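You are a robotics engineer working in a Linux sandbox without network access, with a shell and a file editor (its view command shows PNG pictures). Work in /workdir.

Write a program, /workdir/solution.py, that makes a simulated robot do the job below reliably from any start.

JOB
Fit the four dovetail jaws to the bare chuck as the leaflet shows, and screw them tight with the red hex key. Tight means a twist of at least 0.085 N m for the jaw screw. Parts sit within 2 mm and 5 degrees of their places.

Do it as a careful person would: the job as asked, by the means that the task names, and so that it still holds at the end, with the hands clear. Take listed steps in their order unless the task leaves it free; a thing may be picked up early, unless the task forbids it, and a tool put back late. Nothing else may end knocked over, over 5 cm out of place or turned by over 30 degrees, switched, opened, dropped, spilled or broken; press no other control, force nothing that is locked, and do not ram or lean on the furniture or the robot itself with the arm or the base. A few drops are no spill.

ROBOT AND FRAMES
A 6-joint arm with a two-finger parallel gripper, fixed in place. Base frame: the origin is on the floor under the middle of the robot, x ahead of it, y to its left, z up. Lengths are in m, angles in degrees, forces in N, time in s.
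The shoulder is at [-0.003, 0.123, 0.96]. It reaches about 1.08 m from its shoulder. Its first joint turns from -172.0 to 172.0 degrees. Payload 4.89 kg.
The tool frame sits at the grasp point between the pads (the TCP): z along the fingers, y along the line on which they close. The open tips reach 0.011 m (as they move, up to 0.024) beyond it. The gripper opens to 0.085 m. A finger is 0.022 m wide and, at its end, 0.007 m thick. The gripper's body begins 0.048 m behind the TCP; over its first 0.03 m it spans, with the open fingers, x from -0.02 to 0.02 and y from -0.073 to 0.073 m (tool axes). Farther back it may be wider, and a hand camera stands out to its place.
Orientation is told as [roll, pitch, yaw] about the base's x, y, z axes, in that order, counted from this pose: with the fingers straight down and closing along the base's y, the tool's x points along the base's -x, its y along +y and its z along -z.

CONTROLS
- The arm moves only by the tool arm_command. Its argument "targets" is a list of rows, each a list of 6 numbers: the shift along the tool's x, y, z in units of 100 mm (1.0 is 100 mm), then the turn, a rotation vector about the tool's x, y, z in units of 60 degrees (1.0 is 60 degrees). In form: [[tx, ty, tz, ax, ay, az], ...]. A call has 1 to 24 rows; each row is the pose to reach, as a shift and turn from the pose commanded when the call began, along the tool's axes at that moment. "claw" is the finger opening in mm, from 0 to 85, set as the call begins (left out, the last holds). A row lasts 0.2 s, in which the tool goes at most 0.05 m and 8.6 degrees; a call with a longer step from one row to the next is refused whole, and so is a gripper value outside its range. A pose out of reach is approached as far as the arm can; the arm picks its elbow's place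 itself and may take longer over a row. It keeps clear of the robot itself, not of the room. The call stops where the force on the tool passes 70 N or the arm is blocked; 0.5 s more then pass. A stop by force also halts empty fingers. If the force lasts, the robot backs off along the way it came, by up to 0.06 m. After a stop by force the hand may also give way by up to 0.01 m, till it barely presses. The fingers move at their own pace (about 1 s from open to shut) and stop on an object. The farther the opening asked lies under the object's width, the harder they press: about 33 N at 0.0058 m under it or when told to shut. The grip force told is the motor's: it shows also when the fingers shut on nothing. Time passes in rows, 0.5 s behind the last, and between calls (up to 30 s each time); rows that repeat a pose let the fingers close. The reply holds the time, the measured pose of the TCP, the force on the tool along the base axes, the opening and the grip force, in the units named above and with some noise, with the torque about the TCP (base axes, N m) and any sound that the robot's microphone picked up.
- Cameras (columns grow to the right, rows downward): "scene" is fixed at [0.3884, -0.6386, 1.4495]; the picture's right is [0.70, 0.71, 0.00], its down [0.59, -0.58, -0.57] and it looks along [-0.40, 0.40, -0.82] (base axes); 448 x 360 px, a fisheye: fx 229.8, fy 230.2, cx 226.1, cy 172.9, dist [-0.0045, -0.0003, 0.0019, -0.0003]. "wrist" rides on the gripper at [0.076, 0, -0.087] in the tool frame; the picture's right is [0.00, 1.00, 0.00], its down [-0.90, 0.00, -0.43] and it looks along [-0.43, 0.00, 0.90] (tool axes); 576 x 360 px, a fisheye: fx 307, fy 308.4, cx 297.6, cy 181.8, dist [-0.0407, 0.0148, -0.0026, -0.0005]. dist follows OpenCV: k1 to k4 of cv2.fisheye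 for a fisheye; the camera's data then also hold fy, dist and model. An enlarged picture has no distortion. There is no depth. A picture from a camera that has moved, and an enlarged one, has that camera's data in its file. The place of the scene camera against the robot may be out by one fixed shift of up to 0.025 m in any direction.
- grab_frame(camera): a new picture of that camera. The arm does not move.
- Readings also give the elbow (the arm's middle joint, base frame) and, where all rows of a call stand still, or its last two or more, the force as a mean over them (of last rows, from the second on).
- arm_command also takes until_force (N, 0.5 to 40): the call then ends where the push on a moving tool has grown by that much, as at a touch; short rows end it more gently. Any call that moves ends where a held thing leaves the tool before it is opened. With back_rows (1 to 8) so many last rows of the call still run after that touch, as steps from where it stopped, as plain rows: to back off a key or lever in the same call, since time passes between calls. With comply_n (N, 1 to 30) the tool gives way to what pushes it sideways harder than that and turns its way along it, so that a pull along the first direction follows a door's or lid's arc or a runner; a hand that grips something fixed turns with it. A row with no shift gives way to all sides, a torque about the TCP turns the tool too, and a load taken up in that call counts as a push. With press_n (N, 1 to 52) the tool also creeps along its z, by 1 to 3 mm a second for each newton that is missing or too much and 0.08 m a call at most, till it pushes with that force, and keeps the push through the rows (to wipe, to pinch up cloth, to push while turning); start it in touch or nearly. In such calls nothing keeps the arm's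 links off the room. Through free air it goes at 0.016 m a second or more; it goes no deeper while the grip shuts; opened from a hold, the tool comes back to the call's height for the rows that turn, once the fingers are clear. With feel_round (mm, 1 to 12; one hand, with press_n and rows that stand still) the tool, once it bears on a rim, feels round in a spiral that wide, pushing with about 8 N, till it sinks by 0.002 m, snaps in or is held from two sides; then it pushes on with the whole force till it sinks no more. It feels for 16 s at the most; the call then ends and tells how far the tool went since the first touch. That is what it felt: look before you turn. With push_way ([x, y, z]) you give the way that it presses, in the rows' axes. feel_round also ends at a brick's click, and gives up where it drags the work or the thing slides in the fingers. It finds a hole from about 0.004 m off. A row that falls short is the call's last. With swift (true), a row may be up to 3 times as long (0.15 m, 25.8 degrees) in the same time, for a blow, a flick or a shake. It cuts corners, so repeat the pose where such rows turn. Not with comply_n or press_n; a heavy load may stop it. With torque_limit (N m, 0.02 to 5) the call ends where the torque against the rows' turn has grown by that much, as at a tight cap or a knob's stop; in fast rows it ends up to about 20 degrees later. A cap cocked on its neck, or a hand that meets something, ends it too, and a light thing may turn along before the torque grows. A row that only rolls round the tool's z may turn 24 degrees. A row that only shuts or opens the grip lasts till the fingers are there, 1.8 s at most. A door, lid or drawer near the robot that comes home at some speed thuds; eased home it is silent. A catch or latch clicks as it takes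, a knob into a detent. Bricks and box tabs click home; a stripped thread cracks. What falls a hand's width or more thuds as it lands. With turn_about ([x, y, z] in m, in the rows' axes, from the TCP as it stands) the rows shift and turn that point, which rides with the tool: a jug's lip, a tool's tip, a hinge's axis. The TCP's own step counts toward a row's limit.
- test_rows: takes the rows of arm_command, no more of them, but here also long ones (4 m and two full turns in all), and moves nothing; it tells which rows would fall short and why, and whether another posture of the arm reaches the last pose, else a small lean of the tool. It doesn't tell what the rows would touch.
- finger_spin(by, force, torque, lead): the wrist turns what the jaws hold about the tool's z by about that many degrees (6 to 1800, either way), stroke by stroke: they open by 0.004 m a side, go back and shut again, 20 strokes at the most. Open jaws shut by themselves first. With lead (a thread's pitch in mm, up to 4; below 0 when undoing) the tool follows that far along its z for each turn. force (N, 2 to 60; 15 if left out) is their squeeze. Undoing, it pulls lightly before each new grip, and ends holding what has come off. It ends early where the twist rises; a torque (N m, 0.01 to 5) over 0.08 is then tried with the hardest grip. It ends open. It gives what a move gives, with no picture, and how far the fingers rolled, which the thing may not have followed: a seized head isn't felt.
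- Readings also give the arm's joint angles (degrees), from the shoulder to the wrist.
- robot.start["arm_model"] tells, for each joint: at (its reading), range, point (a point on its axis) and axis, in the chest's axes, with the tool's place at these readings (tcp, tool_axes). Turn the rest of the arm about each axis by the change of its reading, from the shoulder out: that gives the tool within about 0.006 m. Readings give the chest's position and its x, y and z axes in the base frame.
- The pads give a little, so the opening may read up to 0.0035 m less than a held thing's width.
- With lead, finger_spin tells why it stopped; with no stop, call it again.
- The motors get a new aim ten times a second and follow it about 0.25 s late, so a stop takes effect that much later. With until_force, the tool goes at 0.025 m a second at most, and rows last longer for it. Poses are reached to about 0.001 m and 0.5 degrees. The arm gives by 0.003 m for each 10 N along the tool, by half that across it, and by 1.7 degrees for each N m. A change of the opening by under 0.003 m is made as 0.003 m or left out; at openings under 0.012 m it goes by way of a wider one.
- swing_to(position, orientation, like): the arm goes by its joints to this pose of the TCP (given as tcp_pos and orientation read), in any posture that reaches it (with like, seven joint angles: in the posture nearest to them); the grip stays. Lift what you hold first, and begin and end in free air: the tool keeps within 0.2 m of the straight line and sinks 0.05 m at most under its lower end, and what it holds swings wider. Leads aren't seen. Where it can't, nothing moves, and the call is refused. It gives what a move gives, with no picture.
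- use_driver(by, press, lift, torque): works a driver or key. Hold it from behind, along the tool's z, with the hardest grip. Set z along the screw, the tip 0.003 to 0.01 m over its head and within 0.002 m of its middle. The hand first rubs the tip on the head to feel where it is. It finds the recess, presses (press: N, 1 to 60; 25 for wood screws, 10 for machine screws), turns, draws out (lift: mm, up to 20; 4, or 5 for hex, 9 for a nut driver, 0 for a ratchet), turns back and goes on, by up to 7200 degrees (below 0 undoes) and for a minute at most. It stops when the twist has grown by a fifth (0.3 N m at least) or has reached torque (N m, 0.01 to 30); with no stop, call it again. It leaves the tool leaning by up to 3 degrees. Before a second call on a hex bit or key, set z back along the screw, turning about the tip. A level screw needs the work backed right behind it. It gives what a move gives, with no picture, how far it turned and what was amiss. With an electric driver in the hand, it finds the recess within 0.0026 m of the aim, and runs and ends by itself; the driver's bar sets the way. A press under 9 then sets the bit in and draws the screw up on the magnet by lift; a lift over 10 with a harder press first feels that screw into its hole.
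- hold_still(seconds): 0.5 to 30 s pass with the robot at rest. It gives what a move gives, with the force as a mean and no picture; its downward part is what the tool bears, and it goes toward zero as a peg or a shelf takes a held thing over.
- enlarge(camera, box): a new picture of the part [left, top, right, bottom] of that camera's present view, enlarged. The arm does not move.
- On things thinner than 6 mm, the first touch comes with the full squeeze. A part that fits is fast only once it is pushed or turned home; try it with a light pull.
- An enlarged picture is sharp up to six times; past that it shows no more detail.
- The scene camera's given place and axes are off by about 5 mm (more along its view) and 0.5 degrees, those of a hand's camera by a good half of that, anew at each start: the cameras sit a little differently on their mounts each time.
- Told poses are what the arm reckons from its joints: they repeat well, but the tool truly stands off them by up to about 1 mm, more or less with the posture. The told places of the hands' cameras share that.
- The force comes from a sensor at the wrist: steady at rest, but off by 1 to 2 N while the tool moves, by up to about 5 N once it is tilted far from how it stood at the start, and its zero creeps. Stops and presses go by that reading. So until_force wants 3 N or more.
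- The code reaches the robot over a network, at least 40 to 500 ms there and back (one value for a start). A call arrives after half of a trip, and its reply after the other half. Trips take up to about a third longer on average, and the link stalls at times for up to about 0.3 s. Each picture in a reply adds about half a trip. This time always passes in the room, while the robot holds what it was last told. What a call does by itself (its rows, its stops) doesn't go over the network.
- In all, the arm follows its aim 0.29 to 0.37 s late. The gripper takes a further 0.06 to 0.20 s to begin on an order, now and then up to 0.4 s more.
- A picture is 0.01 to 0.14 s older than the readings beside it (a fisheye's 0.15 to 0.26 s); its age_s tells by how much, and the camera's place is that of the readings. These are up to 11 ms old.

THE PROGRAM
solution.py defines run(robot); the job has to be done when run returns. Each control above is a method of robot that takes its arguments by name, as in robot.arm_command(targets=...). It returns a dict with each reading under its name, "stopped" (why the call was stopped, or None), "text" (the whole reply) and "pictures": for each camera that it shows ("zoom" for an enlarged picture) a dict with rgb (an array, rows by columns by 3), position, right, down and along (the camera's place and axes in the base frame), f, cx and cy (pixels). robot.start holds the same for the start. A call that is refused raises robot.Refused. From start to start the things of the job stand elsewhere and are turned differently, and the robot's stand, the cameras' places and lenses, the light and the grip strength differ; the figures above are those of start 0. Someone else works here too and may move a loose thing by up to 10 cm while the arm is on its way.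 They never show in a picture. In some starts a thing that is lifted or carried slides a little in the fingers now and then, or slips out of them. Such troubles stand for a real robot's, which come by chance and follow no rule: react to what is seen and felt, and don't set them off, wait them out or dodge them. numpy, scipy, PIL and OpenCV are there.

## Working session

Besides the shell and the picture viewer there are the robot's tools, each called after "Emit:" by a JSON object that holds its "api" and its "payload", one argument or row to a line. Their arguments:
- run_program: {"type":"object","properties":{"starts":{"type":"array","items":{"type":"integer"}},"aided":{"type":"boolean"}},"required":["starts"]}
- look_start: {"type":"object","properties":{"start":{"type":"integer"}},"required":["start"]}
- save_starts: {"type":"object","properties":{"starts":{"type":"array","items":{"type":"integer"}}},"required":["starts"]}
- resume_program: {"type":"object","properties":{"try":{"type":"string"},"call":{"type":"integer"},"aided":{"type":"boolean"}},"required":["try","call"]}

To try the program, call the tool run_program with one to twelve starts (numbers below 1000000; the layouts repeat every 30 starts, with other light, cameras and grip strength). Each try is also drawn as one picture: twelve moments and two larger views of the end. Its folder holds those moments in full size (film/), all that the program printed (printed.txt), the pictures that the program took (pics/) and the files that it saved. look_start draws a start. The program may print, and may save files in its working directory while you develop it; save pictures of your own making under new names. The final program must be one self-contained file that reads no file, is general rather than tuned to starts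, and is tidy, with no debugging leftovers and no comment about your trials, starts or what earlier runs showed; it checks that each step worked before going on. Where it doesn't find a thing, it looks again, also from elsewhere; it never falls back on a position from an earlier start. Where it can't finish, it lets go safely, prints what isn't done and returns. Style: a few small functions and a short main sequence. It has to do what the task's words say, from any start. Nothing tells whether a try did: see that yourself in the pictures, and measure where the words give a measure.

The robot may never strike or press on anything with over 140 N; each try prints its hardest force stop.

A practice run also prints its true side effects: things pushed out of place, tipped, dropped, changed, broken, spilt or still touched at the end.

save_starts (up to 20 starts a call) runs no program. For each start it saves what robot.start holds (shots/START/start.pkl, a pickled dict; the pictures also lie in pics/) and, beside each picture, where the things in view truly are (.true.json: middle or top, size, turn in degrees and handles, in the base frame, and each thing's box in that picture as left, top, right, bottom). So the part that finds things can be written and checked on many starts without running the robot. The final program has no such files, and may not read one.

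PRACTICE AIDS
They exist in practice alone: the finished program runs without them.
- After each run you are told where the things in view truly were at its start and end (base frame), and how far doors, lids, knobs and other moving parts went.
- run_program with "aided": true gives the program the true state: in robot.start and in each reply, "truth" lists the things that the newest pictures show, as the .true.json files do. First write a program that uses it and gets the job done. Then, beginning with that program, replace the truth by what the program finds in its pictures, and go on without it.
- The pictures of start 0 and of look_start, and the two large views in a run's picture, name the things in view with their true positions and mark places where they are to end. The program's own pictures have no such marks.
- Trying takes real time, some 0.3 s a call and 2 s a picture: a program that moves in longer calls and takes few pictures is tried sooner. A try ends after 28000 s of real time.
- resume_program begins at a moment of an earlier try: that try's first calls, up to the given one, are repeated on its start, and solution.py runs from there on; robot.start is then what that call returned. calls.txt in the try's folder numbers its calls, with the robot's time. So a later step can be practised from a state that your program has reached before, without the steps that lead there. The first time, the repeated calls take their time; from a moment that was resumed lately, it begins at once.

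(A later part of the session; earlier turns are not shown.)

```bash
cd /workdir && sed -n 520,780p src/b_job.py; cat src/z_debug.py; cat my/mkresume.py; cat my/resume.py
```

```text
            break
    raise Mishap(f"no {part.name} can be grasped")


def insert(bench, goal, rim, force):
    """Lowers the load to the goal, past a rim so far above it, feeling round where it meets the rim."""
    hand = bench.hand
    bench.travel(raised(hand.holding_at(goal), rim + 0.03))
    for _ in range(3):
        hand.measure()
        home = hand.holding_at(goal)
        hand.move(raised(home, rim + 0.024))
        if not hand.touch(raised(home, rim + 0.003)):
            hand.aim(raised(home, rim + 0.003))
            hand.touch(raised(home, -0.004))
            dbg("touch", hand.load.part.name, hand.miss(home) * 1000)  #D
            hand.press(force, **{"feel_round": 3} if hand.above(home) > rim / 3 else {})
            dbg("felt", hand.miss(home) * 1000)  #D
            if hand.above(home) < rim / 3:
                return hand.release()
        dbg("stuck", hand.miss(home) * 1000)  #D
        hand.lift(home[2, 3] + rim + 0.03 - hand.pose[2, 3])
    raise Mishap(f"the {hand.load.part.name} did not go in")


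def park(bench, goal):
    """Sets the load down on a free patch of the bench: if it can be, a jaw upright and turned like the goal,
    anything else lying with its top towards the robot."""
    hand, (part, held), options = bench.hand, bench.hand.load, []
    wanted, slant = 90 * (part is not JAW), tilt(DOWN @ held)
    for lean in (LEAN, 20):
        rest = tipped(DOWN @ held, np.clip(wanted, slant - lean, slant + lean))
        rest = pose(yaw=heading((inv(bench.frame) @ goal)[:, 0]) - heading(rest[:, 0]) if upright(rest) else -heading(-rest[:, 2])) @ rest
        rest = pose(*-placed(rest, part.solid.middle)[:2], -part.solid.lowest(rest)) @ rest
        for x, y, turn in itertools.product(np.arange(-0.2, 0.13, 0.04), np.arange(-0.08, 0.17, 0.04), (0, -60, 60, -120, 120, 180)):
            room = bench.clearance(placed(bench.frame, [(x, y, 0)]), max(0.035, part.solid.size / 2))
            place = bench.frame @ pose(x, y, yaw=turn) @ rest
            if room > 0.01:
                cost = bench.awkwardness(raised(hand.holding_at(place), 0.008), hand.grasp.opening) - 50 * min(room, 0.04)
                options.append((cost + abs(turn) / (100 if upright(rest) else 30) + abs(tilt(rest) - wanted) / 2, place))
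    cost, place = min(options, key=lambda option: option[0], default=(np.inf, None))
    dbg("park", part.name, cost, place, slant)  #D
    if cost == np.inf:
        raise Mishap("there is no room on the bench")
    bench.travel(raised(hand.holding_at(place), 0.03))
    hand.touch(raised(hand.holding_at(place), -0.01))
    bench.things = bench.things + [Thing(part, place)] if upright(place) else []
    hand.release()


def set_down(bench, _):
    """Lowers the load onto whatever is under it."""
    bench.hand.touch(raised(bench.hand.pose, -0.25))
    bench.hand.release()


def put_away(bench, goal):
    """Stands the key or a screw in the rack if the grasp allows it; all else goes on the bench."""
    hand, part, homes = bench.hand, bench.hand.load.part, []
    if part is KEY and hand.grasp.direct:
        bench.find_hole()
    if part is not JAW and tilt(DOWN @ hand.load.pose) < LEAN + 8:
        holes, turn = ([pose(z=KEY_Z - RACK_Z)], 180) if part is KEY else (bench.vacated, 45)
        homes = [home for hole in holes for home in (bench.rack @ hole @ pose(yaw=yaw) for yaw in range(0, 360, turn)) if bench.is_new(Thing(part, home))]
    costs = [bench.awkwardness(raised(hand.holding_at(home), 0.008), hand.grasp.opening) for home in homes]
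    dbg("homes", np.sort(costs)[:4], tilt(DOWN @ hand.load.pose))  #D
    if min(costs, default=np.inf) == np.inf:
        return park(bench, goal)
    home = homes[np.argmin(costs)]
    if part is KEY:
        insert(bench, home, 0.027, 6)
        bench.add(Thing(KEY, home))
    else:
        insert(bench, raised(home, 0.006), 0.006, 5)
        bench.things = []


def slide_rack(bench, length):
    """Slides the rack along itself, towards the robot, to bring its far end within reach."""
    hand, tool = bench.hand, bench.rack @ pose(0, 0.17, 0.002, yaw=-90) @ DOWN
    bench.travel(raised(tool, 0.04), claw=76)
    if hand.touch(tool, 8):
        raise Mishap("the fingers met something")
    hand.grip(56)
    start = hand.pose
    hand.touch(start @ pose(length), 15)
    way = hand.pose @ inv(start)
    hand.grip(76)
    hand.lift(0.05)
    bench.pulled += (inv(start) @ hand.pose)[0, 3]
    bench.rack, bench.things = pose(*placed(way, bench.rack[:3, 3]) - bench.rack[:3, 3]) @ bench.rack, []


# ---------------------------------------------------------------- the steps, each with its check

def inspect(bench, seat):
    """Notes whether the jaw and its screw are in this seat, seen from where the hand sets the screw."""
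    grasp = next(grasp for grasp in SCREW.grasps if suits(grasp, seat.place))
    bench.travel(seat.place @ pose(0.039, 0, 0.08) @ grasp.pose, claw=50)
    view = bench.hand.look_at(Thing(JAW, seat.place))
    jaw, share, _ = refine([view], JAW_SHAPE, seat.place, (1.5, 1.5, 0, 0, 0, 1.5))
    seat.jaw = jaw if share > 0.6 and distance(jaw, seat.place) < 2 * MM else None
    seat.screwed = seat.jaw is not None and refine([view], SCREW_SHAPE, seat.screw(), (1, 1, 1), colour=DARK).share > 0.45
    dbg("inspect", seat.name, share, inv(seat.place) @ jaw, seat.jaw is not None and refine([view], SCREW_SHAPE, seat.screw(), (1, 1, 1), colour=DARK).share)  #D


def jaw_is_fitted(bench, seat):
    inspect(bench, seat)
    return seat.jaw is not None


def jaw_askew(bench, seat):
    """The pose of a jaw that sits askew on this seat, or None."""
    view, pin = bench.hand.look_at(Thing(JAW, seat.place)), seat.place @ pose(0.025, 0, 0.004)
    jaw, share, _ = max((refine([view], JAW_SHAPE, pin @ pose(*shift, yaw=turn) @ pose(-0.025), (3, 3, 1.5, 4, 4, 5))
                         for shift in square(0.004, 0.004).reshape(-1, 3) for turn in (0, -8, 8)), key=lambda fit: fit.share)
    dbg("askew", share, inv(seat.place) @ jaw)  #D
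    return jaw if share > 0.68 else None


def fit_jaw(bench, seat):
    """Sets a jaw on the seat: one that was left askew on it, or else one from the bench."""
    askew, seat.tried = jaw_askew(bench, seat) if seat.tried else None, False
    if askew is None:
        seat.tried = True
        fetch(bench, JAW, seat.place)
    else:
        grasp = next(grasp for grasp in JAW.grasps if suits(grasp, seat.place))
        bench.travel(raised(askew @ grasp.pose, 0.05), claw=grasp.opening)
        grab(bench.hand, JAW, askew, grasp)
        seat.tried = True
    insert(bench, seat.place, 0.005, 15)


def screw_is_set(bench, seat):
    persist(bench, seat, jaw_is_fitted, fit_jaw)
    return seat.screwed


def set_screw(bench, seat):
    fetch(bench, SCREW, seat.screw())
    insert(bench, seat.screw(), 0.0085, 5)


def key_tip(bench):
    """Where the key's tip is in the tool frame; takes the key, or takes it anew if it sits askew."""
    hand = bench.hand
    for _ in range(3):
        if hand.load is None:
            fetch(bench, KEY, bench.rack)
        bench.travel(pose(*placed(bench.frame, (-0.09, 0.11, 0.235)), yaw=heading(bench.frame[:, 0])) @ DOWN)
        seen = hand.measure()
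        tip = placed(hand.load.pose, (0, 0, -0.106))
        dbg("tip", tip * 1000)  #D
        if seen and norm(tip[:2]) < 3 * MM:
            return tip
        put_away(bench, bench.rack)
    raise Mishap("the key does not sit straight in the fingers")


def screw_is_tight(bench, seat):
    return seat.tight


def turn_screw(bench, seat):
    """Works the key for a spell. The screw is tight once the twist has grown with its head down on the jaw."""
    hand, tip = bench.hand, key_tip(bench)
    head = pose(*seat.screw()[:3, 3], yaw=heading(bench.frame[:, 0])) @ DOWN @ pose(*-tip)
    bench.travel(raised(head, 0.014))
    hand.aim(raised(head, 0.008))
    if not hand.touch(raised(head, -0.012), 3):
        raise Mishap("the key did not meet the screw")
    dbg("head", hand.miss(head) * 1000)  #D
    hand.lift(0.006)
    stopped = hand.note(hand.robot.use_driver(by=2000, press=10, lift=5, torque=0.15))
    hand.move(hand.pose @ pose(z=-0.025))
    if stopped and "twist" in stopped:
        hand.move(raised(head, 0.03))
        screw, share, _ = refine([hand.look(seat.screw()[:3, 3], 0.025)], SCREW_SHAPE, seat.screw(0.0175), (0.3, 0.3, 3), colour=DARK)
        dbg("down", share, inv(seat.screw(0.0175)) @ screw)  #D
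        seat.tight = screw[2, 3] < seat.screw(0.02)[2, 3]


def key_is_back(bench, _):
    if bench.hand.load is None:
        bench.survey(KEY)
    return any(upright(key.pose) and abs(wrapped(heading(key.pose[:, 0]) - heading(bench.rack[:, 0]), 180)) < 15 for key in bench.found(KEY))


def put_key_back(bench, _):
    if bench.hand.load is None:
        fetch(bench, KEY, bench.rack)
    put_away(bench, bench.rack)


def rack_is_back(bench, _):
    return bench.pulled < 0.01


def slide_rack_back(bench, _):
    slide_rack(bench, -bench.pulled)


# ---------------------------------------------------------------- the job

def empty_hand(bench):
    for way in (put_away, put_away, park, set_down):
        with contextlib.suppress(Mishap):
            if bench.hand.load:
                way(bench, bench.frame)


def persist(bench, seat, check, action):
    """Acts until the check passes. After a mishap it empties the hand and forgets where things were."""
    for _ in range(14):
        try:
            if check(bench, seat):
                return
            action(bench, seat)
        except Mishap as mishap:
            print(f"Trying again: {mishap}.")
            dbg("MISHAP", mishap)  #D
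            bench.hand.look()  #D
            empty_hand(bench)
            bench.things = []
    raise Defeat("a step failed again and again")


def find_bench(hand):
    for _ in range(3):
        with contextlib.suppress(Mishap):
            return Bench(hand, calibrate(hand, find_chuck(hand)))
    raise Defeat("the chuck is not to be found")


def run(robot):
    try:
        bench = find_bench(Hand(robot))
    except Defeat as reason:
        return print(f"Nothing is done: {reason}.")
    steps = [(seat, *step) for step in ((jaw_is_fitted, fit_jaw), (screw_is_set, set_screw), (screw_is_tight, turn_screw)) for seat in bench.seats]
    steps += [(None, key_is_back, put_key_back), (None, rack_is_back, slide_rack_back)]
    try:
        while steps:
            save_state(bench, steps[0][2].__name__ + (steps[0][0].name if steps[0][0] else ""))  #D
            persist(bench, *steps[0])
            steps.pop(0)
    except (Defeat, robot.Refused) as reason:
        print(f"Stopped: {reason}. Not done:")
        dbg("DEFEAT", reason)  #D
        for seat, _, action in steps:
            print("-", action.__name__.replace("_", " "), f"({seat.name})" if seat else "")
        empty_hand(bench)


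# ================= development only
_LOG = open("log.txt", "w")
_T = [0.0, 0]


def _fmt(a):
    if isinstance(a, np.ndarray) and a.shape == (4, 4):
        return "<" + " ".join(f"{v:.1f}" for v in np.r_[a[:3, 3] * 1000, Rotation.from_matrix(a[:3, :3]).as_euler("xyz", degrees=True)]) + ">"
    if isinstance(a, (float, np.floating)):
        return f"{a:.3f}"
    if isinstance(a, (tuple, list, np.ndarray)):
        return "(" + " ".join(_fmt(v) for v in a) + ")"
    return str(a)


def dbg(*a):
    _LOG.write(f"## {_T[1]} t{_T[0]:.0f} " + " ".join(_fmt(v) for v in a) + "\n"); _LOG.flush()


class _Spy:
    def __init__(s, r):
        s._r = r; s.start = r.start; s.Refused = r.Refused

    def __getattr__(s, name):
        def call(**kw):
            rep = getattr(s._r, name)(**kw); _T[1] += 1
            k = {a: b for a, b in kw.items() if a != "targets"}
            if "targets" in kw: k["n"] = len(kw["targets"])
            line = f"{_T[1]} {name[:3]} {k}"
            if "tcp_pos" in rep:
                _T[0] = rep["time"]
                line += f" t{rep['time']:.1f} p{rep['tcp_pos']} o{rep['orientation']} F{rep['wrist_force']} T{rep['wrist_torque']} w{rep['grip_width']} g{rep['grasp_force']} j6 {rep['joint angles'][-1]}"
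                extra = [l for l in rep["text"].split("\n") if not l.startswith(("time", "tcp_pos", "orientation", "wrist_", "grip_w", "grasp_f", "joint", "elbow", "chest", "truth"))]
                if extra: line += " !! " + " | ".join(extra)
            elif rep.get("truth"):
                line += " " + "; ".join(f"{t['name'].split()[-1]} {t['centre']} y{t['yaw']} t{t['tilt']} z{t['foot_top_z']}" for t in rep["truth"]
                                        if "centre" in t and t["name"] in ("dovetail jaw", "jaw screw", "red hex key", "screw rack"))
            _LOG.write(line + "\n"); _LOG.flush()
            return rep
        return call


_STATES = {}


def save_state(bench, tag):
    import pickle
    dbg("STATE", tag)
    _STATES[_T[1]] = dict(tag=tag, error=bench.hand.camera_error, frame=bench.frame, rack=bench.rack, pulled=bench.pulled, left=bench.left, leaflet=bench.leaflet, vacated=list(bench.vacated),
                          seats=[(s.jaw, s.screwed, s.tight) for s in bench.seats])
    pickle.dump(_STATES, open("state.pkl", "wb"))


_run = run


def run(robot):
    import traceback
    try:
        _run(_Spy(robot))
    except Exception:
        dbg(traceback.format_exc()); print(traceback.format_exc()[-600:])
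import sys,pickle,numpy as np
# mkresume.py RUN CALL [dropkey] -> my/resume.py
d=pickle.load(open(f'/workdir/runs/{sys.argv[1]}/state.pkl','rb')); s=d[max(k for k in d if k<=int(sys.argv[2]))]
def f(v):
    if isinstance(v,np.ndarray): return f"np.array({v.tolist()})"
    if isinstance(v,(list,tuple)): return "["+",".join(f(x) for x in v)+"]"
    return repr(float(v)) if isinstance(v,(np.floating,float)) else repr(v.item() if isinstance(v,np.bool_) else v)
src=open('/workdir/my/drop.py').read()+"\nSTATE={"+",".join(f"{k!r}:{f(v)}" for k,v in s.items())+"}\n"+"""

def restore(robot):
    robot.start = robot.hold_still(seconds=0.5)
    hand = Hand(robot); hand.camera_error = STATE["error"]; hand.first = hand.look()
    overview, limits = Bench.overview, Bench.measure_limits
    Bench.overview = Bench.measure_limits = lambda *a: None
    bench = Bench(hand, raised(STATE["frame"], SLIDE_Z - BENCH_Z))
    Bench.overview, Bench.measure_limits = overview, limits
    bench.rack, bench.pulled, bench.left, bench.leaflet = STATE["rack"], STATE["pulled"], STATE["left"], STATE["leaflet"]
    bench.vacated = STATE.get("vacated", [])
    for seat, s in zip(bench.seats, STATE["seats"]): seat.jaw, seat.screwed, seat.tight = s
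    return bench

def step(bench, seat, check, action, drop=None):
    _DROP["left"] = drop
    try:
        persist(bench, seat, check, action); dbg("STEP OK", action.__name__, drop); return True
    except Defeat as d:
        dbg("DEFEAT", action.__name__, d); empty_hand(bench)

def drop_key(bench, far):
    def act(bench, _):
        fetch(bench, KEY, bench.rack)
        _DROP["left"] = far; _DROP["key"] = True
        bench.travel(pose(*placed(bench.frame, (-0.09, 0.11, 0.235)), yaw=heading(bench.frame[:, 0])) @ DOWN)
        bench.hand.touch(bench.hand.pose)
    _DROP.pop("key", None)
    step(bench, None, lambda *a: "key" in _DROP, act)
    return step(bench, None, key_is_back, put_key_back)

def _run(robot):
    bench = restore(robot)
"""+"".join("    "+l+"\n" for l in sys.argv[3].split(";;"))
open('/workdir/my/resume.py','w').write(src)


# ---- practice drop test: lets go of a carried thing somewhere on its way
_DROP = dict(left=None)
_send = Hand.send


def _dropping_send(self, steps, **options):
    if self.load and _DROP["left"] is not None:
        length = norm(steps[-1][:3, 3])
        if length > _DROP["left"] or "until_force" in options:
            k = 0 if "until_force" in options else sum(norm(s[:3, 3]) < _DROP["left"] for s in steps)
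            if k: _send(self, steps[:k])
            rest = [inv(steps[k - 1]) @ s for s in steps[k:k + 3]] if k else [np.eye(4)] if "until_force" in options else steps[:3]
            thing, self.load, _DROP["left"] = Thing(self.load.part, self.pose @ self.load.pose), None, None
            _send(self, rest, claw=min(85, self.grasp.opening + 15))
            dbg("DROP", thing.part.name, thing.pose)
            raise Mishap("the thing slipped out of the fingers")
        _DROP["left"] -= length
    return _send(self, steps, **options)


Hand.send = _dropping_send

STATE={'tag':'drop_key','error':np.array([[0.9999461907278332, -0.009051787969222645, 0.0050676210844681205, -0.003068111930125646], [0.009059487035683898, 0.9999578393905438, -0.0014983778046033871, 0.00339446123396837], [-0.005053844432289648, 0.001544207225500788, 0.9999860369427658, 0.0019015974123817727], [0.0, 0.0, 0.0, 1.0]]),'frame':np.array([[0.99999547623477, 0.003007907910143185, 0.0, 0.7804995978699726], [-0.00300790791014318, 0.99999547623477, 0.0, 0.22516042625915592], [0.0, 0.0, 1.0, 0.74], [0.0, 0.0, 0.0, 1.0]]),'rack':np.array([[0.1409273360125751, -0.9900199422054081, 0.0, 0.8179106409579736], [0.990019942205408, 0.1409273360125751, 0.0, 0.04271973983836639], [0.0, 0.0, 1.0, 0.77], [0.0, 0.0, 0.0, 1.0]]),'pulled':0.0,'left':0.26,'leaflet':[-0.06896551724137914,0.212],'seats':[[np.array([[0.006129397185710958, 0.9999812150686332, 0.0, 0.780311830194336], [-0.9999812150686331, 0.006129397185710963, 0.0, 0.22470833762336945], [0.0, 0.0, 1.0, 0.815], [0.0, 0.0, 0.0, 1.0]]),True,False],[np.array([[0.006211175828428808, -0.9999807104613712, 0.0, 0.7799687002596626], [0.9999807104613712, 0.006211175828428804, 0.0, 0.22498999771438788], [0.0, 0.0, 0.9999999999999999, 0.815], [0.0, 0.0, 0.0, 1.0]]),True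,False],[np.array([[0.9999812036316111, 0.006131262796077422, 0.0, 0.780271527027508], [-0.006131262796077418, 0.9999812036316111, 0.0, 0.22502806049330676], [0.0, 0.0, 0.9999999999999999, 0.815], [0.0, 0.0, 0.0, 1.0]]),True,False],[np.array([[-0.9999541372686904, -0.009577231292467302, 0.0, 0.780304578686872], [0.009577231292467299, -0.9999541372686904, 0.0, 0.2248135009004102], [0.0, 0.0, 1.0, 0.815], [0.0, 0.0, 0.0, 1.0]]),True,False]]}


def restore(robot):
    robot.start = robot.hold_still(seconds=0.5)
    hand = Hand(robot); hand.camera_error = STATE["error"]; hand.first = hand.look()
    overview, limits = Bench.overview, Bench.measure_limits
    Bench.overview = Bench.measure_limits = lambda *a: None
    bench = Bench(hand, raised(STATE["frame"], SLIDE_Z - BENCH_Z))
    Bench.overview, Bench.measure_limits = overview, limits
    bench.rack, bench.pulled, bench.left, bench.leaflet = STATE["rack"], STATE["pulled"], STATE["left"], STATE["leaflet"]
    bench.vacated = STATE.get("vacated", [])
    for seat, s in zip(bench.seats, STATE["seats"]): seat.jaw, seat.screwed, seat.tight = s
    return bench

def step(bench, seat, check, action, drop=None):
    _DROP["left"] = drop
    try:
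        persist(bench, seat, check, action); dbg("STEP OK", action.__name__, drop); return True
    except Defeat as d:
        dbg("DEFEAT", action.__name__, d); empty_hand(bench)

def drop_key(bench, far):
    def act(bench, _):
        fetch(bench, KEY, bench.rack)
        _DROP["left"] = far; _DROP["key"] = True
        bench.travel(pose(*placed(bench.frame, (-0.09, 0.11, 0.235)), yaw=heading(bench.frame[:, 0])) @ DOWN)
        bench.hand.touch(bench.hand.pose)
    _DROP.pop("key", None)
    step(bench, None, lambda *a: "key" in _DROP, act)
    return step(bench, None, key_is_back, put_key_back)

def _run(robot):
    bench = restore(robot)
    bench.vacated=[inv(bench.rack)@pose(x,y,.783,yaw=171.9) for x,y in ((.7191,.0563),(.6276,.069))]
    for seat in bench.seats[2:]: step(bench,seat,screw_is_set,set_screw)
    drop_key(bench,0.16)
```

```bash
cd /workdir && ls runs/022_start36; grep -n "key" runs/022_start36/log.txt | tail -30; tail -30 runs/022_start36/log.txt | cut -c1-220
```

```text
calls.txt
film
film.png
log.txt
pics
printed.txt
solution.py
366:254 enl {'camera': 'wrist', 'box': [207, 86, 303, 182]} jaw [0.78, 0.257, 0.829] y90.0 t0 z[0.815, 0.842]; jaw [0.78, 0.192, 0.829] y-90.0 t0 z[0.815, 0.842]; jaw [0.748, 0.225, 0.829] y180.0 t0 z[0.815, 0.842]; jaw [0.813, 0.225, 0.829] y0.0 t0 z[0.815, 0.842]; screw [0.617, 0.185, 0.744] y-78.0 t78 z[0.735, 0.753]; key [0.821, 0.044, 0.797] y-97.0 t0 z[0.744, 0.85]; rack [0.722, 0.057, 0.758] y-97.0 t0 z[0.74, 0.777]
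368:255 enl {'camera': 'wrist', 'box': [205, 117, 301, 213]} jaw [0.78, 0.257, 0.829] y90.0 t0 z[0.815, 0.842]; jaw [0.78, 0.192, 0.829] y-90.0 t0 z[0.815, 0.842]; jaw [0.748, 0.225, 0.829] y180.0 t0 z[0.815, 0.842]; jaw [0.813, 0.225, 0.829] y0.0 t0 z[0.815, 0.842]; screw [0.617, 0.185, 0.744] y-78.0 t78 z[0.735, 0.753]; key [0.821, 0.044, 0.797] y-97.0 t0 z[0.744, 0.85]; rack [0.722, 0.057, 0.758] y-97.0 t0 z[0.74, 0.777]
370:256 enl {'camera': 'wrist', 'box': [203, 145, 299, 241]} jaw [0.78, 0.257, 0.829] y90.0 t0 z[0.815, 0.842]; jaw [0.78, 0.192, 0.829] y-90.0 t0 z[0.815, 0.842]; jaw [0.748, 0.225, 0.829] y180.0 t0 z[0.815, 0.842]; jaw [0.813, 0.225, 0.829] y0.0 t0 z[0.815, 0.842]; screw [0.617, 0.185, 0.744] y-78.0 t78 z[0.735, 0.753]; key [0.821, 0.044, 0.797] y-97.0 t0 z[0.744, 0.85]; rack [0.722, 0.057, 0.758] y-97.0 t0 z[0.74, 0.777]
372:257 enl {'camera': 'wrist', 'box': [201, 170, 297, 266]} jaw [0.78, 0.257, 0.829] y90.0 t0 z[0.815, 0.842]; jaw [0.78, 0.192, 0.829] y-90.0 t0 z[0.815, 0.842]; jaw [0.748, 0.225, 0.829] y180.0 t0 z[0.815, 0.842]; jaw [0.813, 0.225, 0.829] y0.0 t0 z[0.815, 0.842]; screw [0.617, 0.185, 0.744] y-78.0 t78 z[0.735, 0.753]; key [0.821, 0.044, 0.797] y-97.0 t0 z[0.744, 0.85]; rack [0.722, 0.057, 0.758] y-97.0 t0 z[0.74, 0.777]
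375:259 enl {'camera': 'wrist', 'box': [242, 82, 350, 189]} jaw [0.78, 0.257, 0.829] y90.0 t0 z[0.815, 0.842]; jaw [0.78, 0.192, 0.829] y-90.0 t0 z[0.815, 0.842]; jaw [0.748, 0.225, 0.829] y180.0 t0 z[0.815, 0.842]; jaw [0.813, 0.225, 0.829] y0.0 t0 z[0.815, 0.842]; screw [0.617, 0.185, 0.744] y-78.0 t78 z[0.735, 0.753]; rack [0.722, 0.057, 0.758] y-97.0 t0 z[0.74, 0.777]; key [0.821, 0.044, 0.797] y-97.0 t0 z[0.744, 0.85]
377:261 enl {'camera': 'wrist', 'box': [242, 83, 350, 190]} jaw [0.78, 0.257, 0.829] y90.0 t0 z[0.815, 0.842]; jaw [0.78, 0.192, 0.829] y-90.0 t0 z[0.815, 0.842]; jaw [0.748, 0.225, 0.829] y180.0 t0 z[0.815, 0.842]; jaw [0.813, 0.225, 0.829] y0.0 t0 z[0.815, 0.842]; screw [0.617, 0.185, 0.744] y-78.0 t78 z[0.735, 0.753]; rack [0.722, 0.057, 0.758] y-97.0 t0 z[0.74, 0.777]; key [0.821, 0.044, 0.797] y-97.0 t0 z[0.744, 0.85]
379:263 enl {'camera': 'wrist', 'box': [241, 82, 349, 190]} jaw [0.78, 0.257, 0.829] y90.0 t0 z[0.815, 0.842]; jaw [0.78, 0.192, 0.829] y-90.0 t0 z[0.815, 0.842]; jaw [0.748, 0.225, 0.829] y180.0 t0 z[0.815, 0.842]; jaw [0.813, 0.225, 0.829] y0.0 t0 z[0.815, 0.842]; screw [0.617, 0.185, 0.744] y-78.0 t78 z[0.735, 0.753]; rack [0.722, 0.057, 0.758] y-97.0 t0 z[0.74, 0.777]; key [0.821, 0.044, 0.797] y-97.0 t0 z[0.744, 0.85]
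394:275 enl {'camera': 'wrist', 'box': [239, 168, 343, 272]} jaw [0.78, 0.257, 0.829] y90.0 t0 z[0.815, 0.842]; jaw [0.78, 0.192, 0.829] y-90.0 t0 z[0.815, 0.842]; jaw [0.748, 0.225, 0.829] y180.0 t0 z[0.815, 0.842]; jaw [0.813, 0.225, 0.829] y0.0 t0 z[0.815, 0.842]; screw [0.617, 0.185, 0.798] y-77.0 t78 z[0.79, 0.807]; rack [0.722, 0.057, 0.758] y-97.0 t0 z[0.74, 0.777]; key [0.821, 0.044, 0.797] y-97.0 t0 z[0.744, 0.85]
402:281 enl {'camera': 'wrist', 'box': [241, 167, 342, 268]} jaw [0.78, 0.257, 0.829] y90.0 t0 z[0.815, 0.842]; jaw [0.78, 0.192, 0.829] y-90.0 t0 z[0.815, 0.842]; jaw [0.748, 0.225, 0.829] y180.0 t0 z[0.815, 0.842]; jaw [0.813, 0.225, 0.829] y0.0 t0 z[0.815, 0.842]; screw [0.631, 0.069, 0.819] y-57.0 t2 z[0.81, 0.828]; rack [0.722, 0.057, 0.758] y-97.0 t0 z[0.74, 0.777]; key [0.821, 0.044, 0.797] y-97.0 t0 z[0.744, 0.85]
420:296 gra {'camera': 'wrist'} jaw [0.78, 0.257, 0.829] y90.0 t0 z[0.815, 0.842]; jaw [0.78, 0.192, 0.829] y-90.0 t0 z[0.815, 0.842]; jaw [0.748, 0.225, 0.829] y180.0 t0 z[0.815, 0.842]; jaw [0.813, 0.225, 0.829] y0.0 t0 z[0.815, 0.842]; screw [0.78, 0.264, 0.827] y-90.0 t0 z[0.818, 0.836]; screw [0.631, 0.068, 0.774] y-53.0 t0 z[0.765, 0.783]; screw [0.78, 0.186, 0.827] y91.0 t0 z[0.818, 0.836]; screw [0.819, 0.225, 0.827] y-152.0 t0 z[0.818, 0.836]; key [0.821, 0.044, 0.797] y-97.0 t0 z[0.744, 0.85]; rack [0.722, 0.057, 0.758] y-97.0 t0 z[0.74, 0.777]
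421:297 enl {'camera': 'wrist', 'box': [91, 98, 187, 194]} jaw [0.78, 0.257, 0.829] y90.0 t0 z[0.815, 0.842]; jaw [0.78, 0.192, 0.829] y-90.0 t0 z[0.815, 0.842]; jaw [0.748, 0.225, 0.829] y180.0 t0 z[0.815, 0.842]; jaw [0.813, 0.225, 0.829] y0.0 t0 z[0.815, 0.842]; screw [0.78, 0.264, 0.827] y-90.0 t0 z[0.818, 0.836]; screw [0.631, 0.068, 0.774] y-53.0 t0 z[0.765, 0.783]; screw [0.78, 0.186, 0.827] y91.0 t0 z[0.818, 0.836]; screw [0.819, 0.225, 0.827] y-152.0 t0 z[0.818, 0.836]; key [0.821, 0.044, 0.797] y-97.0 t0 z[0.744, 0.85]; rack [0.722, 0.057, 0.758] y-97.0 t0 z[0.74, 0.777]
422:## 297 t1899 read key 0.910 0.747 <819.9 42.3 850.0 0.0 0.0 82.3>
423:298 enl {'camera': 'wrist', 'box': [112, 0, 208, 96]} jaw [0.78, 0.257, 0.829] y90.0 t0 z[0.815, 0.842]; jaw [0.78, 0.192, 0.829] y-90.0 t0 z[0.815, 0.842]; jaw [0.748, 0.225, 0.829] y180.0 t0 z[0.815, 0.842]; jaw [0.813, 0.225, 0.829] y0.0 t0 z[0.815, 0.842]; screw [0.78, 0.264, 0.827] y-90.0 t0 z[0.818, 0.836]; screw [0.631, 0.068, 0.774] y-53.0 t0 z[0.765, 0.783]; screw [0.78, 0.186, 0.827] y91.0 t0 z[0.818, 0.836]; screw [0.819, 0.225, 0.827] y-152.0 t0 z[0.818, 0.836]; key [0.821, 0.044, 0.797] y-97.0 t0 z[0.744, 0.85]; rack [0.722, 0.057, 0.758] y-97.0 t0 z[0.74, 0.777]
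429:302 enl {'camera': 'wrist', 'box': [245, 110, 341, 206]} jaw [0.78, 0.257, 0.829] y90.0 t0 z[0.815, 0.842]; jaw [0.78, 0.192, 0.829] y-90.0 t0 z[0.815, 0.842]; jaw [0.748, 0.225, 0.829] y180.0 t0 z[0.815, 0.842]; jaw [0.813, 0.225, 0.829] y0.0 t0 z[0.815, 0.842]; screw [0.78, 0.264, 0.827] y-90.0 t0 z[0.818, 0.836]; screw [0.631, 0.068, 0.774] y-53.0 t0 z[0.765, 0.783]; screw [0.78, 0.186, 0.827] y91.0 t0 z[0.818, 0.836]; screw [0.819, 0.225, 0.827] y-152.0 t0 z[0.818, 0.836]; rack [0.722, 0.057, 0.758] y-97.0 t0 z[0.74, 0.777]; key [0.821, 0.044, 0.797] y-97.0 t0 z[0.744, 0.85]
438:310 enl {'camera': 'wrist', 'box': [243, 182, 340, 279]} jaw [0.78, 0.257, 0.829] y90.0 t0 z[0.815, 0.842]; jaw [0.78, 0.192, 0.829] y-90.0 t0 z[0.815, 0.842]; jaw [0.748, 0.225, 0.829] y180.0 t0 z[0.815, 0.842]; jaw [0.813, 0.225, 0.829] y0.0 t0 z[0.815, 0.842]; screw [0.78, 0.264, 0.827] y-90.0 t0 z[0.818, 0.836]; screw [0.63, 0.067, 0.828] y-37.0 t1 z[0.819, 0.837]; screw [0.78, 0.186, 0.827] y91.0 t0 z[0.818, 0.836]; screw [0.819, 0.225, 0.827] y-152.0 t0 z[0.818, 0.836]; rack [0.722, 0.057, 0.758] y-97.0 t0 z[0.74, 0.777]; key [0.821, 0.044, 0.797] y-97.0 t0 z[0.744, 0.85]
443:314 enl {'camera': 'wrist', 'box': [243, 182, 341, 279]} jaw [0.78, 0.257, 0.829] y90.0 t0 z[0.815, 0.842]; jaw [0.78, 0.192, 0.829] y-90.0 t0 z[0.815, 0.842]; jaw [0.748, 0.225, 0.829] y180.0 t0 z[0.815, 0.842]; jaw [0.813, 0.225, 0.829] y0.0 t0 z[0.815, 0.842]; screw [0.78, 0.264, 0.827] y-90.0 t0 z[0.818, 0.836]; screw [0.741, 0.224, 0.866] y-30.0 t1 z[0.857, 0.875]; screw [0.78, 0.186, 0.827] y91.0 t0 z[0.818, 0.836]; screw [0.819, 0.225, 0.827] y-152.0 t0 z[0.818, 0.836]; key [0.821, 0.044, 0.797] y-97.0 t0 z[0.744, 0.85]; rack [0.722, 0.057, 0.758] y-97.0 t0 z[0.74, 0.777]
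458:326 enl {'camera': 'wrist', 'box': [217, 110, 369, 263]} jaw [0.78, 0.257, 0.829] y90.0 t0 z[0.815, 0.842]; jaw [0.78, 0.192, 0.829] y-90.0 t0 z[0.815, 0.842]; jaw [0.748, 0.225, 0.829] y180.0 t0 z[0.815, 0.842]; jaw [0.813, 0.225, 0.829] y0.0 t0 z[0.815, 0.842]; screw [0.78, 0.264, 0.827] y-90.0 t0 z[0.818, 0.836]; screw [0.741, 0.225, 0.827] y-29.0 t0 z[0.818, 0.836]; screw [0.78, 0.186, 0.827] y91.0 t0 z[0.818, 0.836]; screw [0.819, 0.225, 0.827] y-152.0 t0 z[0.818, 0.836]; key [0.821, 0.044, 0.797] y-97.0 t0 z[0.744, 0.85]; rack [0.722, 0.057, 0.758] y-97.0 t0 z[0.74, 0.777]
461:## 326 t1934 plan key 0.297 <819.9 42.3 850.0 0.0 0.0 82.3> <819.9 42.3 838.0 180.0 0.0 -97.7> 30 0.000
464:329 enl {'camera': 'wrist', 'box': [214, 82, 374, 242]} jaw [0.78, 0.257, 0.829] y90.0 t0 z[0.815, 0.842]; jaw [0.78, 0.192, 0.829] y-90.0 t0 z[0.815, 0.842]; jaw [0.748, 0.225, 0.829] y180.0 t0 z[0.815, 0.842]; jaw [0.813, 0.225, 0.829] y0.0 t0 z[0.815, 0.842]; screw [0.78, 0.264, 0.827] y-90.0 t0 z[0.818, 0.836]; screw [0.741, 0.225, 0.827] y-29.0 t0 z[0.818, 0.836]; screw [0.78, 0.186, 0.827] y91.0 t0 z[0.818, 0.836]; screw [0.819, 0.225, 0.827] y-152.0 t0 z[0.818, 0.836]; key [0.821, 0.044, 0.797] y-97.0 t0 z[0.744, 0.85]; rack [0.722, 0.057, 0.758] y-97.0 t0 z[0.74, 0.777]
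465:## 329 t1938 read key 0.934 1.000 <821.2 44.2 850.0 0.0 0.0 82.7>
467:331 enl {'camera': 'wrist', 'box': [215, 66, 377, 228]} jaw [0.78, 0.257, 0.829] y90.0 t0 z[0.815, 0.842]; jaw [0.78, 0.192, 0.829] y-90.0 t0 z[0.815, 0.842]; jaw [0.748, 0.225, 0.829] y180.0 t0 z[0.815, 0.842]; jaw [0.813, 0.225, 0.829] y0.0 t0 z[0.815, 0.842]; screw [0.78, 0.264, 0.827] y-90.0 t0 z[0.818, 0.836]; screw [0.741, 0.225, 0.827] y-29.0 t0 z[0.818, 0.836]; screw [0.78, 0.186, 0.827] y91.0 t0 z[0.818, 0.836]; screw [0.819, 0.225, 0.827] y-152.0 t0 z[0.818, 0.836]; key [0.821, 0.044, 0.797] y-97.0 t0 z[0.744, 0.85]; rack [0.722, 0.057, 0.758] y-97.0 t0 z[0.74, 0.777]
475:339 enl {'camera': 'wrist', 'box': [158, 94, 423, 360]} jaw [0.78, 0.257, 0.829] y90.0 t0 z[0.815, 0.842]; jaw [0.78, 0.192, 0.829] y-90.0 t0 z[0.815, 0.842]; jaw [0.748, 0.225, 0.829] y180.0 t0 z[0.815, 0.842]; jaw [0.813, 0.225, 0.829] y0.0 t0 z[0.815, 0.842]; screw [0.78, 0.264, 0.827] y-90.0 t0 z[0.818, 0.836]; screw [0.741, 0.225, 0.827] y-29.0 t0 z[0.818, 0.836]; screw [0.78, 0.186, 0.827] y91.0 t0 z[0.818, 0.836]; screw [0.819, 0.225, 0.827] y-152.0 t0 z[0.818, 0.836]; key [0.82, 0.044, 0.852] y-98.0 t0 z[0.799, 0.905]; rack [0.722, 0.057, 0.758] y-97.0 t0 z[0.74, 0.777]
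476:## 339 t1952 measure key (0.890 0.890) <-0.4 0.7 0.8 0.9 -0.7 -0.3>
480:## 342 t1956 DROP key <784.1 124.1 979.1 -0.7 -0.2 60.5>
482:343 gra {'camera': 'wrist'} jaw [0.78, 0.257, 0.829] y90.0 t0 z[0.815, 0.842]; jaw [0.78, 0.192, 0.829] y-90.0 t0 z[0.815, 0.842]; jaw [0.748, 0.225, 0.829] y180.0 t0 z[0.815, 0.842]; jaw [0.813, 0.225, 0.829] y0.0 t0 z[0.815, 0.842]; screw [0.78, 0.264, 0.827] y-90.0 t0 z[0.818, 0.836]; screw [0.741, 0.225, 0.827] y-29.0 t0 z[0.818, 0.836]; screw [0.78, 0.186, 0.827] y91.0 t0 z[0.818, 0.836]; screw [0.819, 0.225, 0.827] y-152.0 t0 z[0.818, 0.836]; key [0.616, 0.155, 0.758] y23.0 t75 z[0.725, 0.79]; rack [0.722, 0.057, 0.758] y-97.0 t0 z[0.74, 0.777]
486:346 gra {'camera': 'wrist'} jaw [0.78, 0.257, 0.829] y90.0 t0 z[0.815, 0.842]; jaw [0.78, 0.192, 0.829] y-90.0 t0 z[0.815, 0.842]; jaw [0.748, 0.225, 0.829] y180.0 t0 z[0.815, 0.842]; jaw [0.813, 0.225, 0.829] y0.0 t0 z[0.815, 0.842]; screw [0.78, 0.264, 0.827] y-90.0 t0 z[0.818, 0.836]; screw [0.741, 0.225, 0.827] y-29.0 t0 z[0.818, 0.836]; screw [0.78, 0.186, 0.827] y91.0 t0 z[0.818, 0.836]; screw [0.819, 0.225, 0.827] y-152.0 t0 z[0.818, 0.836]; rack [0.722, 0.057, 0.758] y-97.0 t0 z[0.74, 0.777]; key [0.615, 0.167, 0.748] y19.0 t90 z[0.74, 0.756]
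488:348 gra {'camera': 'wrist'} jaw [0.78, 0.257, 0.829] y90.0 t0 z[0.815, 0.842]; jaw [0.78, 0.192, 0.829] y-90.0 t0 z[0.815, 0.842]; jaw [0.748, 0.225, 0.829] y180.0 t0 z[0.815, 0.842]; jaw [0.813, 0.225, 0.829] y0.0 t0 z[0.815, 0.842]; screw [0.819, 0.225, 0.827] y-152.0 t0 z[0.818, 0.836]; key [0.615, 0.167, 0.748] y19.0 t90 z[0.74, 0.756]; rack [0.722, 0.057, 0.758] y-97.0 t0 z[0.74, 0.777]
489:349 enl {'camera': 'wrist', 'box': [167, 80, 263, 176]} jaw [0.78, 0.257, 0.829] y90.0 t0 z[0.815, 0.842]; jaw [0.78, 0.192, 0.829] y-90.0 t0 z[0.815, 0.842]; jaw [0.748, 0.225, 0.829] y180.0 t0 z[0.815, 0.842]; jaw [0.813, 0.225, 0.829] y0.0 t0 z[0.815, 0.842]; key [0.615, 0.167, 0.748] y19.0 t90 z[0.74, 0.756]; rack [0.722, 0.057, 0.758] y-97.0 t0 z[0.74, 0.777]
490:## 349 t1962 read key 0.706 0.574 <613.8 156.7 850.0 0.0 0.0 19.6>
491:## 349 t1962 STEP OK put_key_back None
327 arm {'claw': 45, 'n': 1} t1934.9 p[0.7369, 0.2256, 0.9144] o[-0.1, 0.2, -0.4] F[0.9, -0.2, -0.2] T[0.04, 0.12, -0.02] w0.0448 g0.2 j6 8.0 !! mean force: [1.1, -0.17, -0.15]
328 arm {'n': 12} t1937.9 p[0.8201, 0.0427, 0.928] o[-0.2, 0.0, 82.5] F[0.2, 0.5, 0.1] T[-0.03, 0.03, -0.01] w0.0448 g0.0 j6 -89.5
329 enl {'camera': 'wrist', 'box': [214, 82, 374, 242]} jaw [0.78, 0.257, 0.829] y90.0 t0 z[0.815, 0.842]; jaw [0.78, 0.192, 0.829] y-90.0 t0 z[0.815, 0.842]; jaw [0.748, 0.225, 0.829] y180.0 t0 z[0.815, 0.842]; jaw [0.8
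## 329 t1938 read key 0.934 1.000 <821.2 44.2 850.0 0.0 0.0 82.7>
330 arm {'n': 10} t1940.7 p[0.8202, 0.0425, 0.9272] o[0.0, -0.3, 12.6] F[0.5, -0.2, -0.2] T[0.03, 0.06, -0.02] w0.0448 g0.1 j6 -19.5
331 enl {'camera': 'wrist', 'box': [215, 66, 377, 228]} jaw [0.78, 0.257, 0.829] y90.0 t0 z[0.815, 0.842]; jaw [0.78, 0.192, 0.829] y-90.0 t0 z[0.815, 0.842]; jaw [0.748, 0.225, 0.829] y180.0 t0 z[0.815, 0.842]; jaw [0.8
332 arm {'claw': 30, 'n': 10} t1943.6 p[0.8212, 0.0442, 0.8684] o[0.8, 0.2, 82.5] F[0.2, -0.6, 0.1] T[0.1, 0.03, -0.02] w0.0296 g0.1 j6 -89.3
333 arm {'n': 2} t1944.6 p[0.8212, 0.0442, 0.8685] o[0.8, 0.2, 82.4] F[0.1, -0.7, -0.1] T[0.12, 0.02, -0.02] w0.0296 g0.1 j6 -89.2
334 arm {'n': 2} t1945.7 p[0.8212, 0.0438, 0.8674] o[0.8, 0.2, 82.4] F[0.1, -0.7, 0.1] T[0.12, 0.01, -0.02] w0.0296 g0.0 j6 -89.2
335 arm {'n': 2} t1946.7 p[0.8225, 0.0444, 0.8684] o[0.8, 0.2, 82.4] F[-0.3, -0.4, 0.4] T[0.08, -0.05, -0.01] w0.0296 g0.2 j6 -89.1
336 arm {'until_force': 8, 'n': 3} t1948.8 p[0.8214, 0.0438, 0.8383] o[0.8, 0.2, 82.4] F[-0.3, 0.0, 0.6] T[0.01, -0.04, -0.01] w0.0296 g0.1 j6 -89.2
337 arm {'claw': 0, 'n': 1} t1950.2 p[0.821, 0.0438, 0.8383] o[0.3, 0.3, 82.4] F[0.4, -0.5, 0.1] T[0.1, 0.04, -0.01] w0.0155 g33.8 j6 -89.2 !! mean force: [0.17, -0.44, 0.27]
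338 arm {'n': 4} t1951.6 p[0.8208, 0.0437, 0.893] o[0.8, 0.6, 82.4] F[0.0, -0.9, 0.0] T[0.14, -0.01, -0.02] w0.0155 g33.5 j6 -89.0
339 enl {'camera': 'wrist', 'box': [158, 94, 423, 360]} jaw [0.78, 0.257, 0.829] y90.0 t0 z[0.815, 0.842]; jaw [0.78, 0.192, 0.829] y-90.0 t0 z[0.815, 0.842]; jaw [0.748, 0.225, 0.829] y180.0 t0 z[0.815, 0.842]; jaw [0.8
## 339 t1952 measure key (0.890 0.890) <-0.4 0.7 0.8 0.9 -0.7 -0.3>
340 arm {'n': 3} t1953.0 p[0.8212, 0.0442, 0.9651] o[0.8, 0.6, 82.4] F[0.0, -0.8, -0.4] T[0.12, 0.0, -0.03] w0.0155 g33.5 j6 -89.0
341 arm {'n': 3} t1954.3 p[0.7846, 0.1234, 0.9679] o[0.2, 0.5, 60.2] F[-0.1, -0.6, -1.0] T[0.11, -0.02, -0.02] w0.0155 g33.8 j6 -61.0
342 arm {'claw': 45, 'n': 3} t1955.7 p[0.7489, 0.2024, 0.9705] o[0.0, 0.3, 37.5] F[0.0, -0.4, 0.4] T[0.08, -0.03, -0.02] w0.0451 g0.0 j6 -31.8 !! heard: thud, thud
## 342 t1956 DROP key <784.1 124.1 979.1 -0.7 -0.2 60.5>
## 342 t1956 MISHAP the thing slipped out of the fingers
343 gra {'camera': 'wrist'} jaw [0.78, 0.257, 0.829] y90.0 t0 z[0.815, 0.842]; jaw [0.78, 0.192, 0.829] y-90.0 t0 z[0.815, 0.842]; jaw [0.748, 0.225, 0.829] y180.0 t0 z[0.815, 0.842]; jaw [0.813, 0.225, 0.829] y0.0 t0 z[
## 343 t1956 STEP OK act None
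344 arm {'n': 6} t1957.6 p[0.7806, 0.2551, 1.1002] o[-0.1, -0.1, 0.1] F[0.4, -0.7, 0.1] T[0.11, 0.04, -0.02] w0.0451 g0.1 j6 9.4
345 arm {'claw': 85, 'n': 1} t1959.2 p[0.7806, 0.2551, 1.1001] o[-0.1, 0.0, 0.1] F[0.1, -0.6, -0.1] T[0.11, 0.0, -0.02] w0.0851 g0.0 j6 9.3 !! mean force: [0.17, -0.66, 0.01]
346 gra {'camera': 'wrist'} jaw [0.78, 0.257, 0.829] y90.0 t0 z[0.815, 0.842]; jaw [0.78, 0.192, 0.829] y-90.0 t0 z[0.815, 0.842]; jaw [0.748, 0.225, 0.829] y180.0 t0 z[0.815, 0.842]; jaw [0.813, 0.225, 0.829] y0.0 t0 z[
347 arm {'n': 6} t1961.7 p[0.6006, 0.2561, 1.099] o[0.0, -0.1, -0.4] F[0.3, -0.6, 0.4] T[0.09, 0.04, -0.01] w0.0851 g0.1 j6 12.9
348 gra {'camera': 'wrist'} jaw [0.78, 0.257, 0.829] y90.0 t0 z[0.815, 0.842]; jaw [0.78, 0.192, 0.829] y-90.0 t0 z[0.815, 0.842]; jaw [0.748, 0.225, 0.829] y180.0 t0 z[0.815, 0.842]; jaw [0.813, 0.225, 0.829] y0.0 t0 z[
349 enl {'camera': 'wrist', 'box': [167, 80, 263, 176]} jaw [0.78, 0.257, 0.829] y90.0 t0 z[0.815, 0.842]; jaw [0.78, 0.192, 0.829] y-90.0 t0 z[0.815, 0.842]; jaw [0.748, 0.225, 0.829] y180.0 t0 z[0.815, 0.842]; jaw [0.8
## 349 t1962 read key 0.706 0.574 <613.8 156.7 850.0 0.0 0.0 19.6>
## 349 t1962 STEP OK put_key_back None
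```

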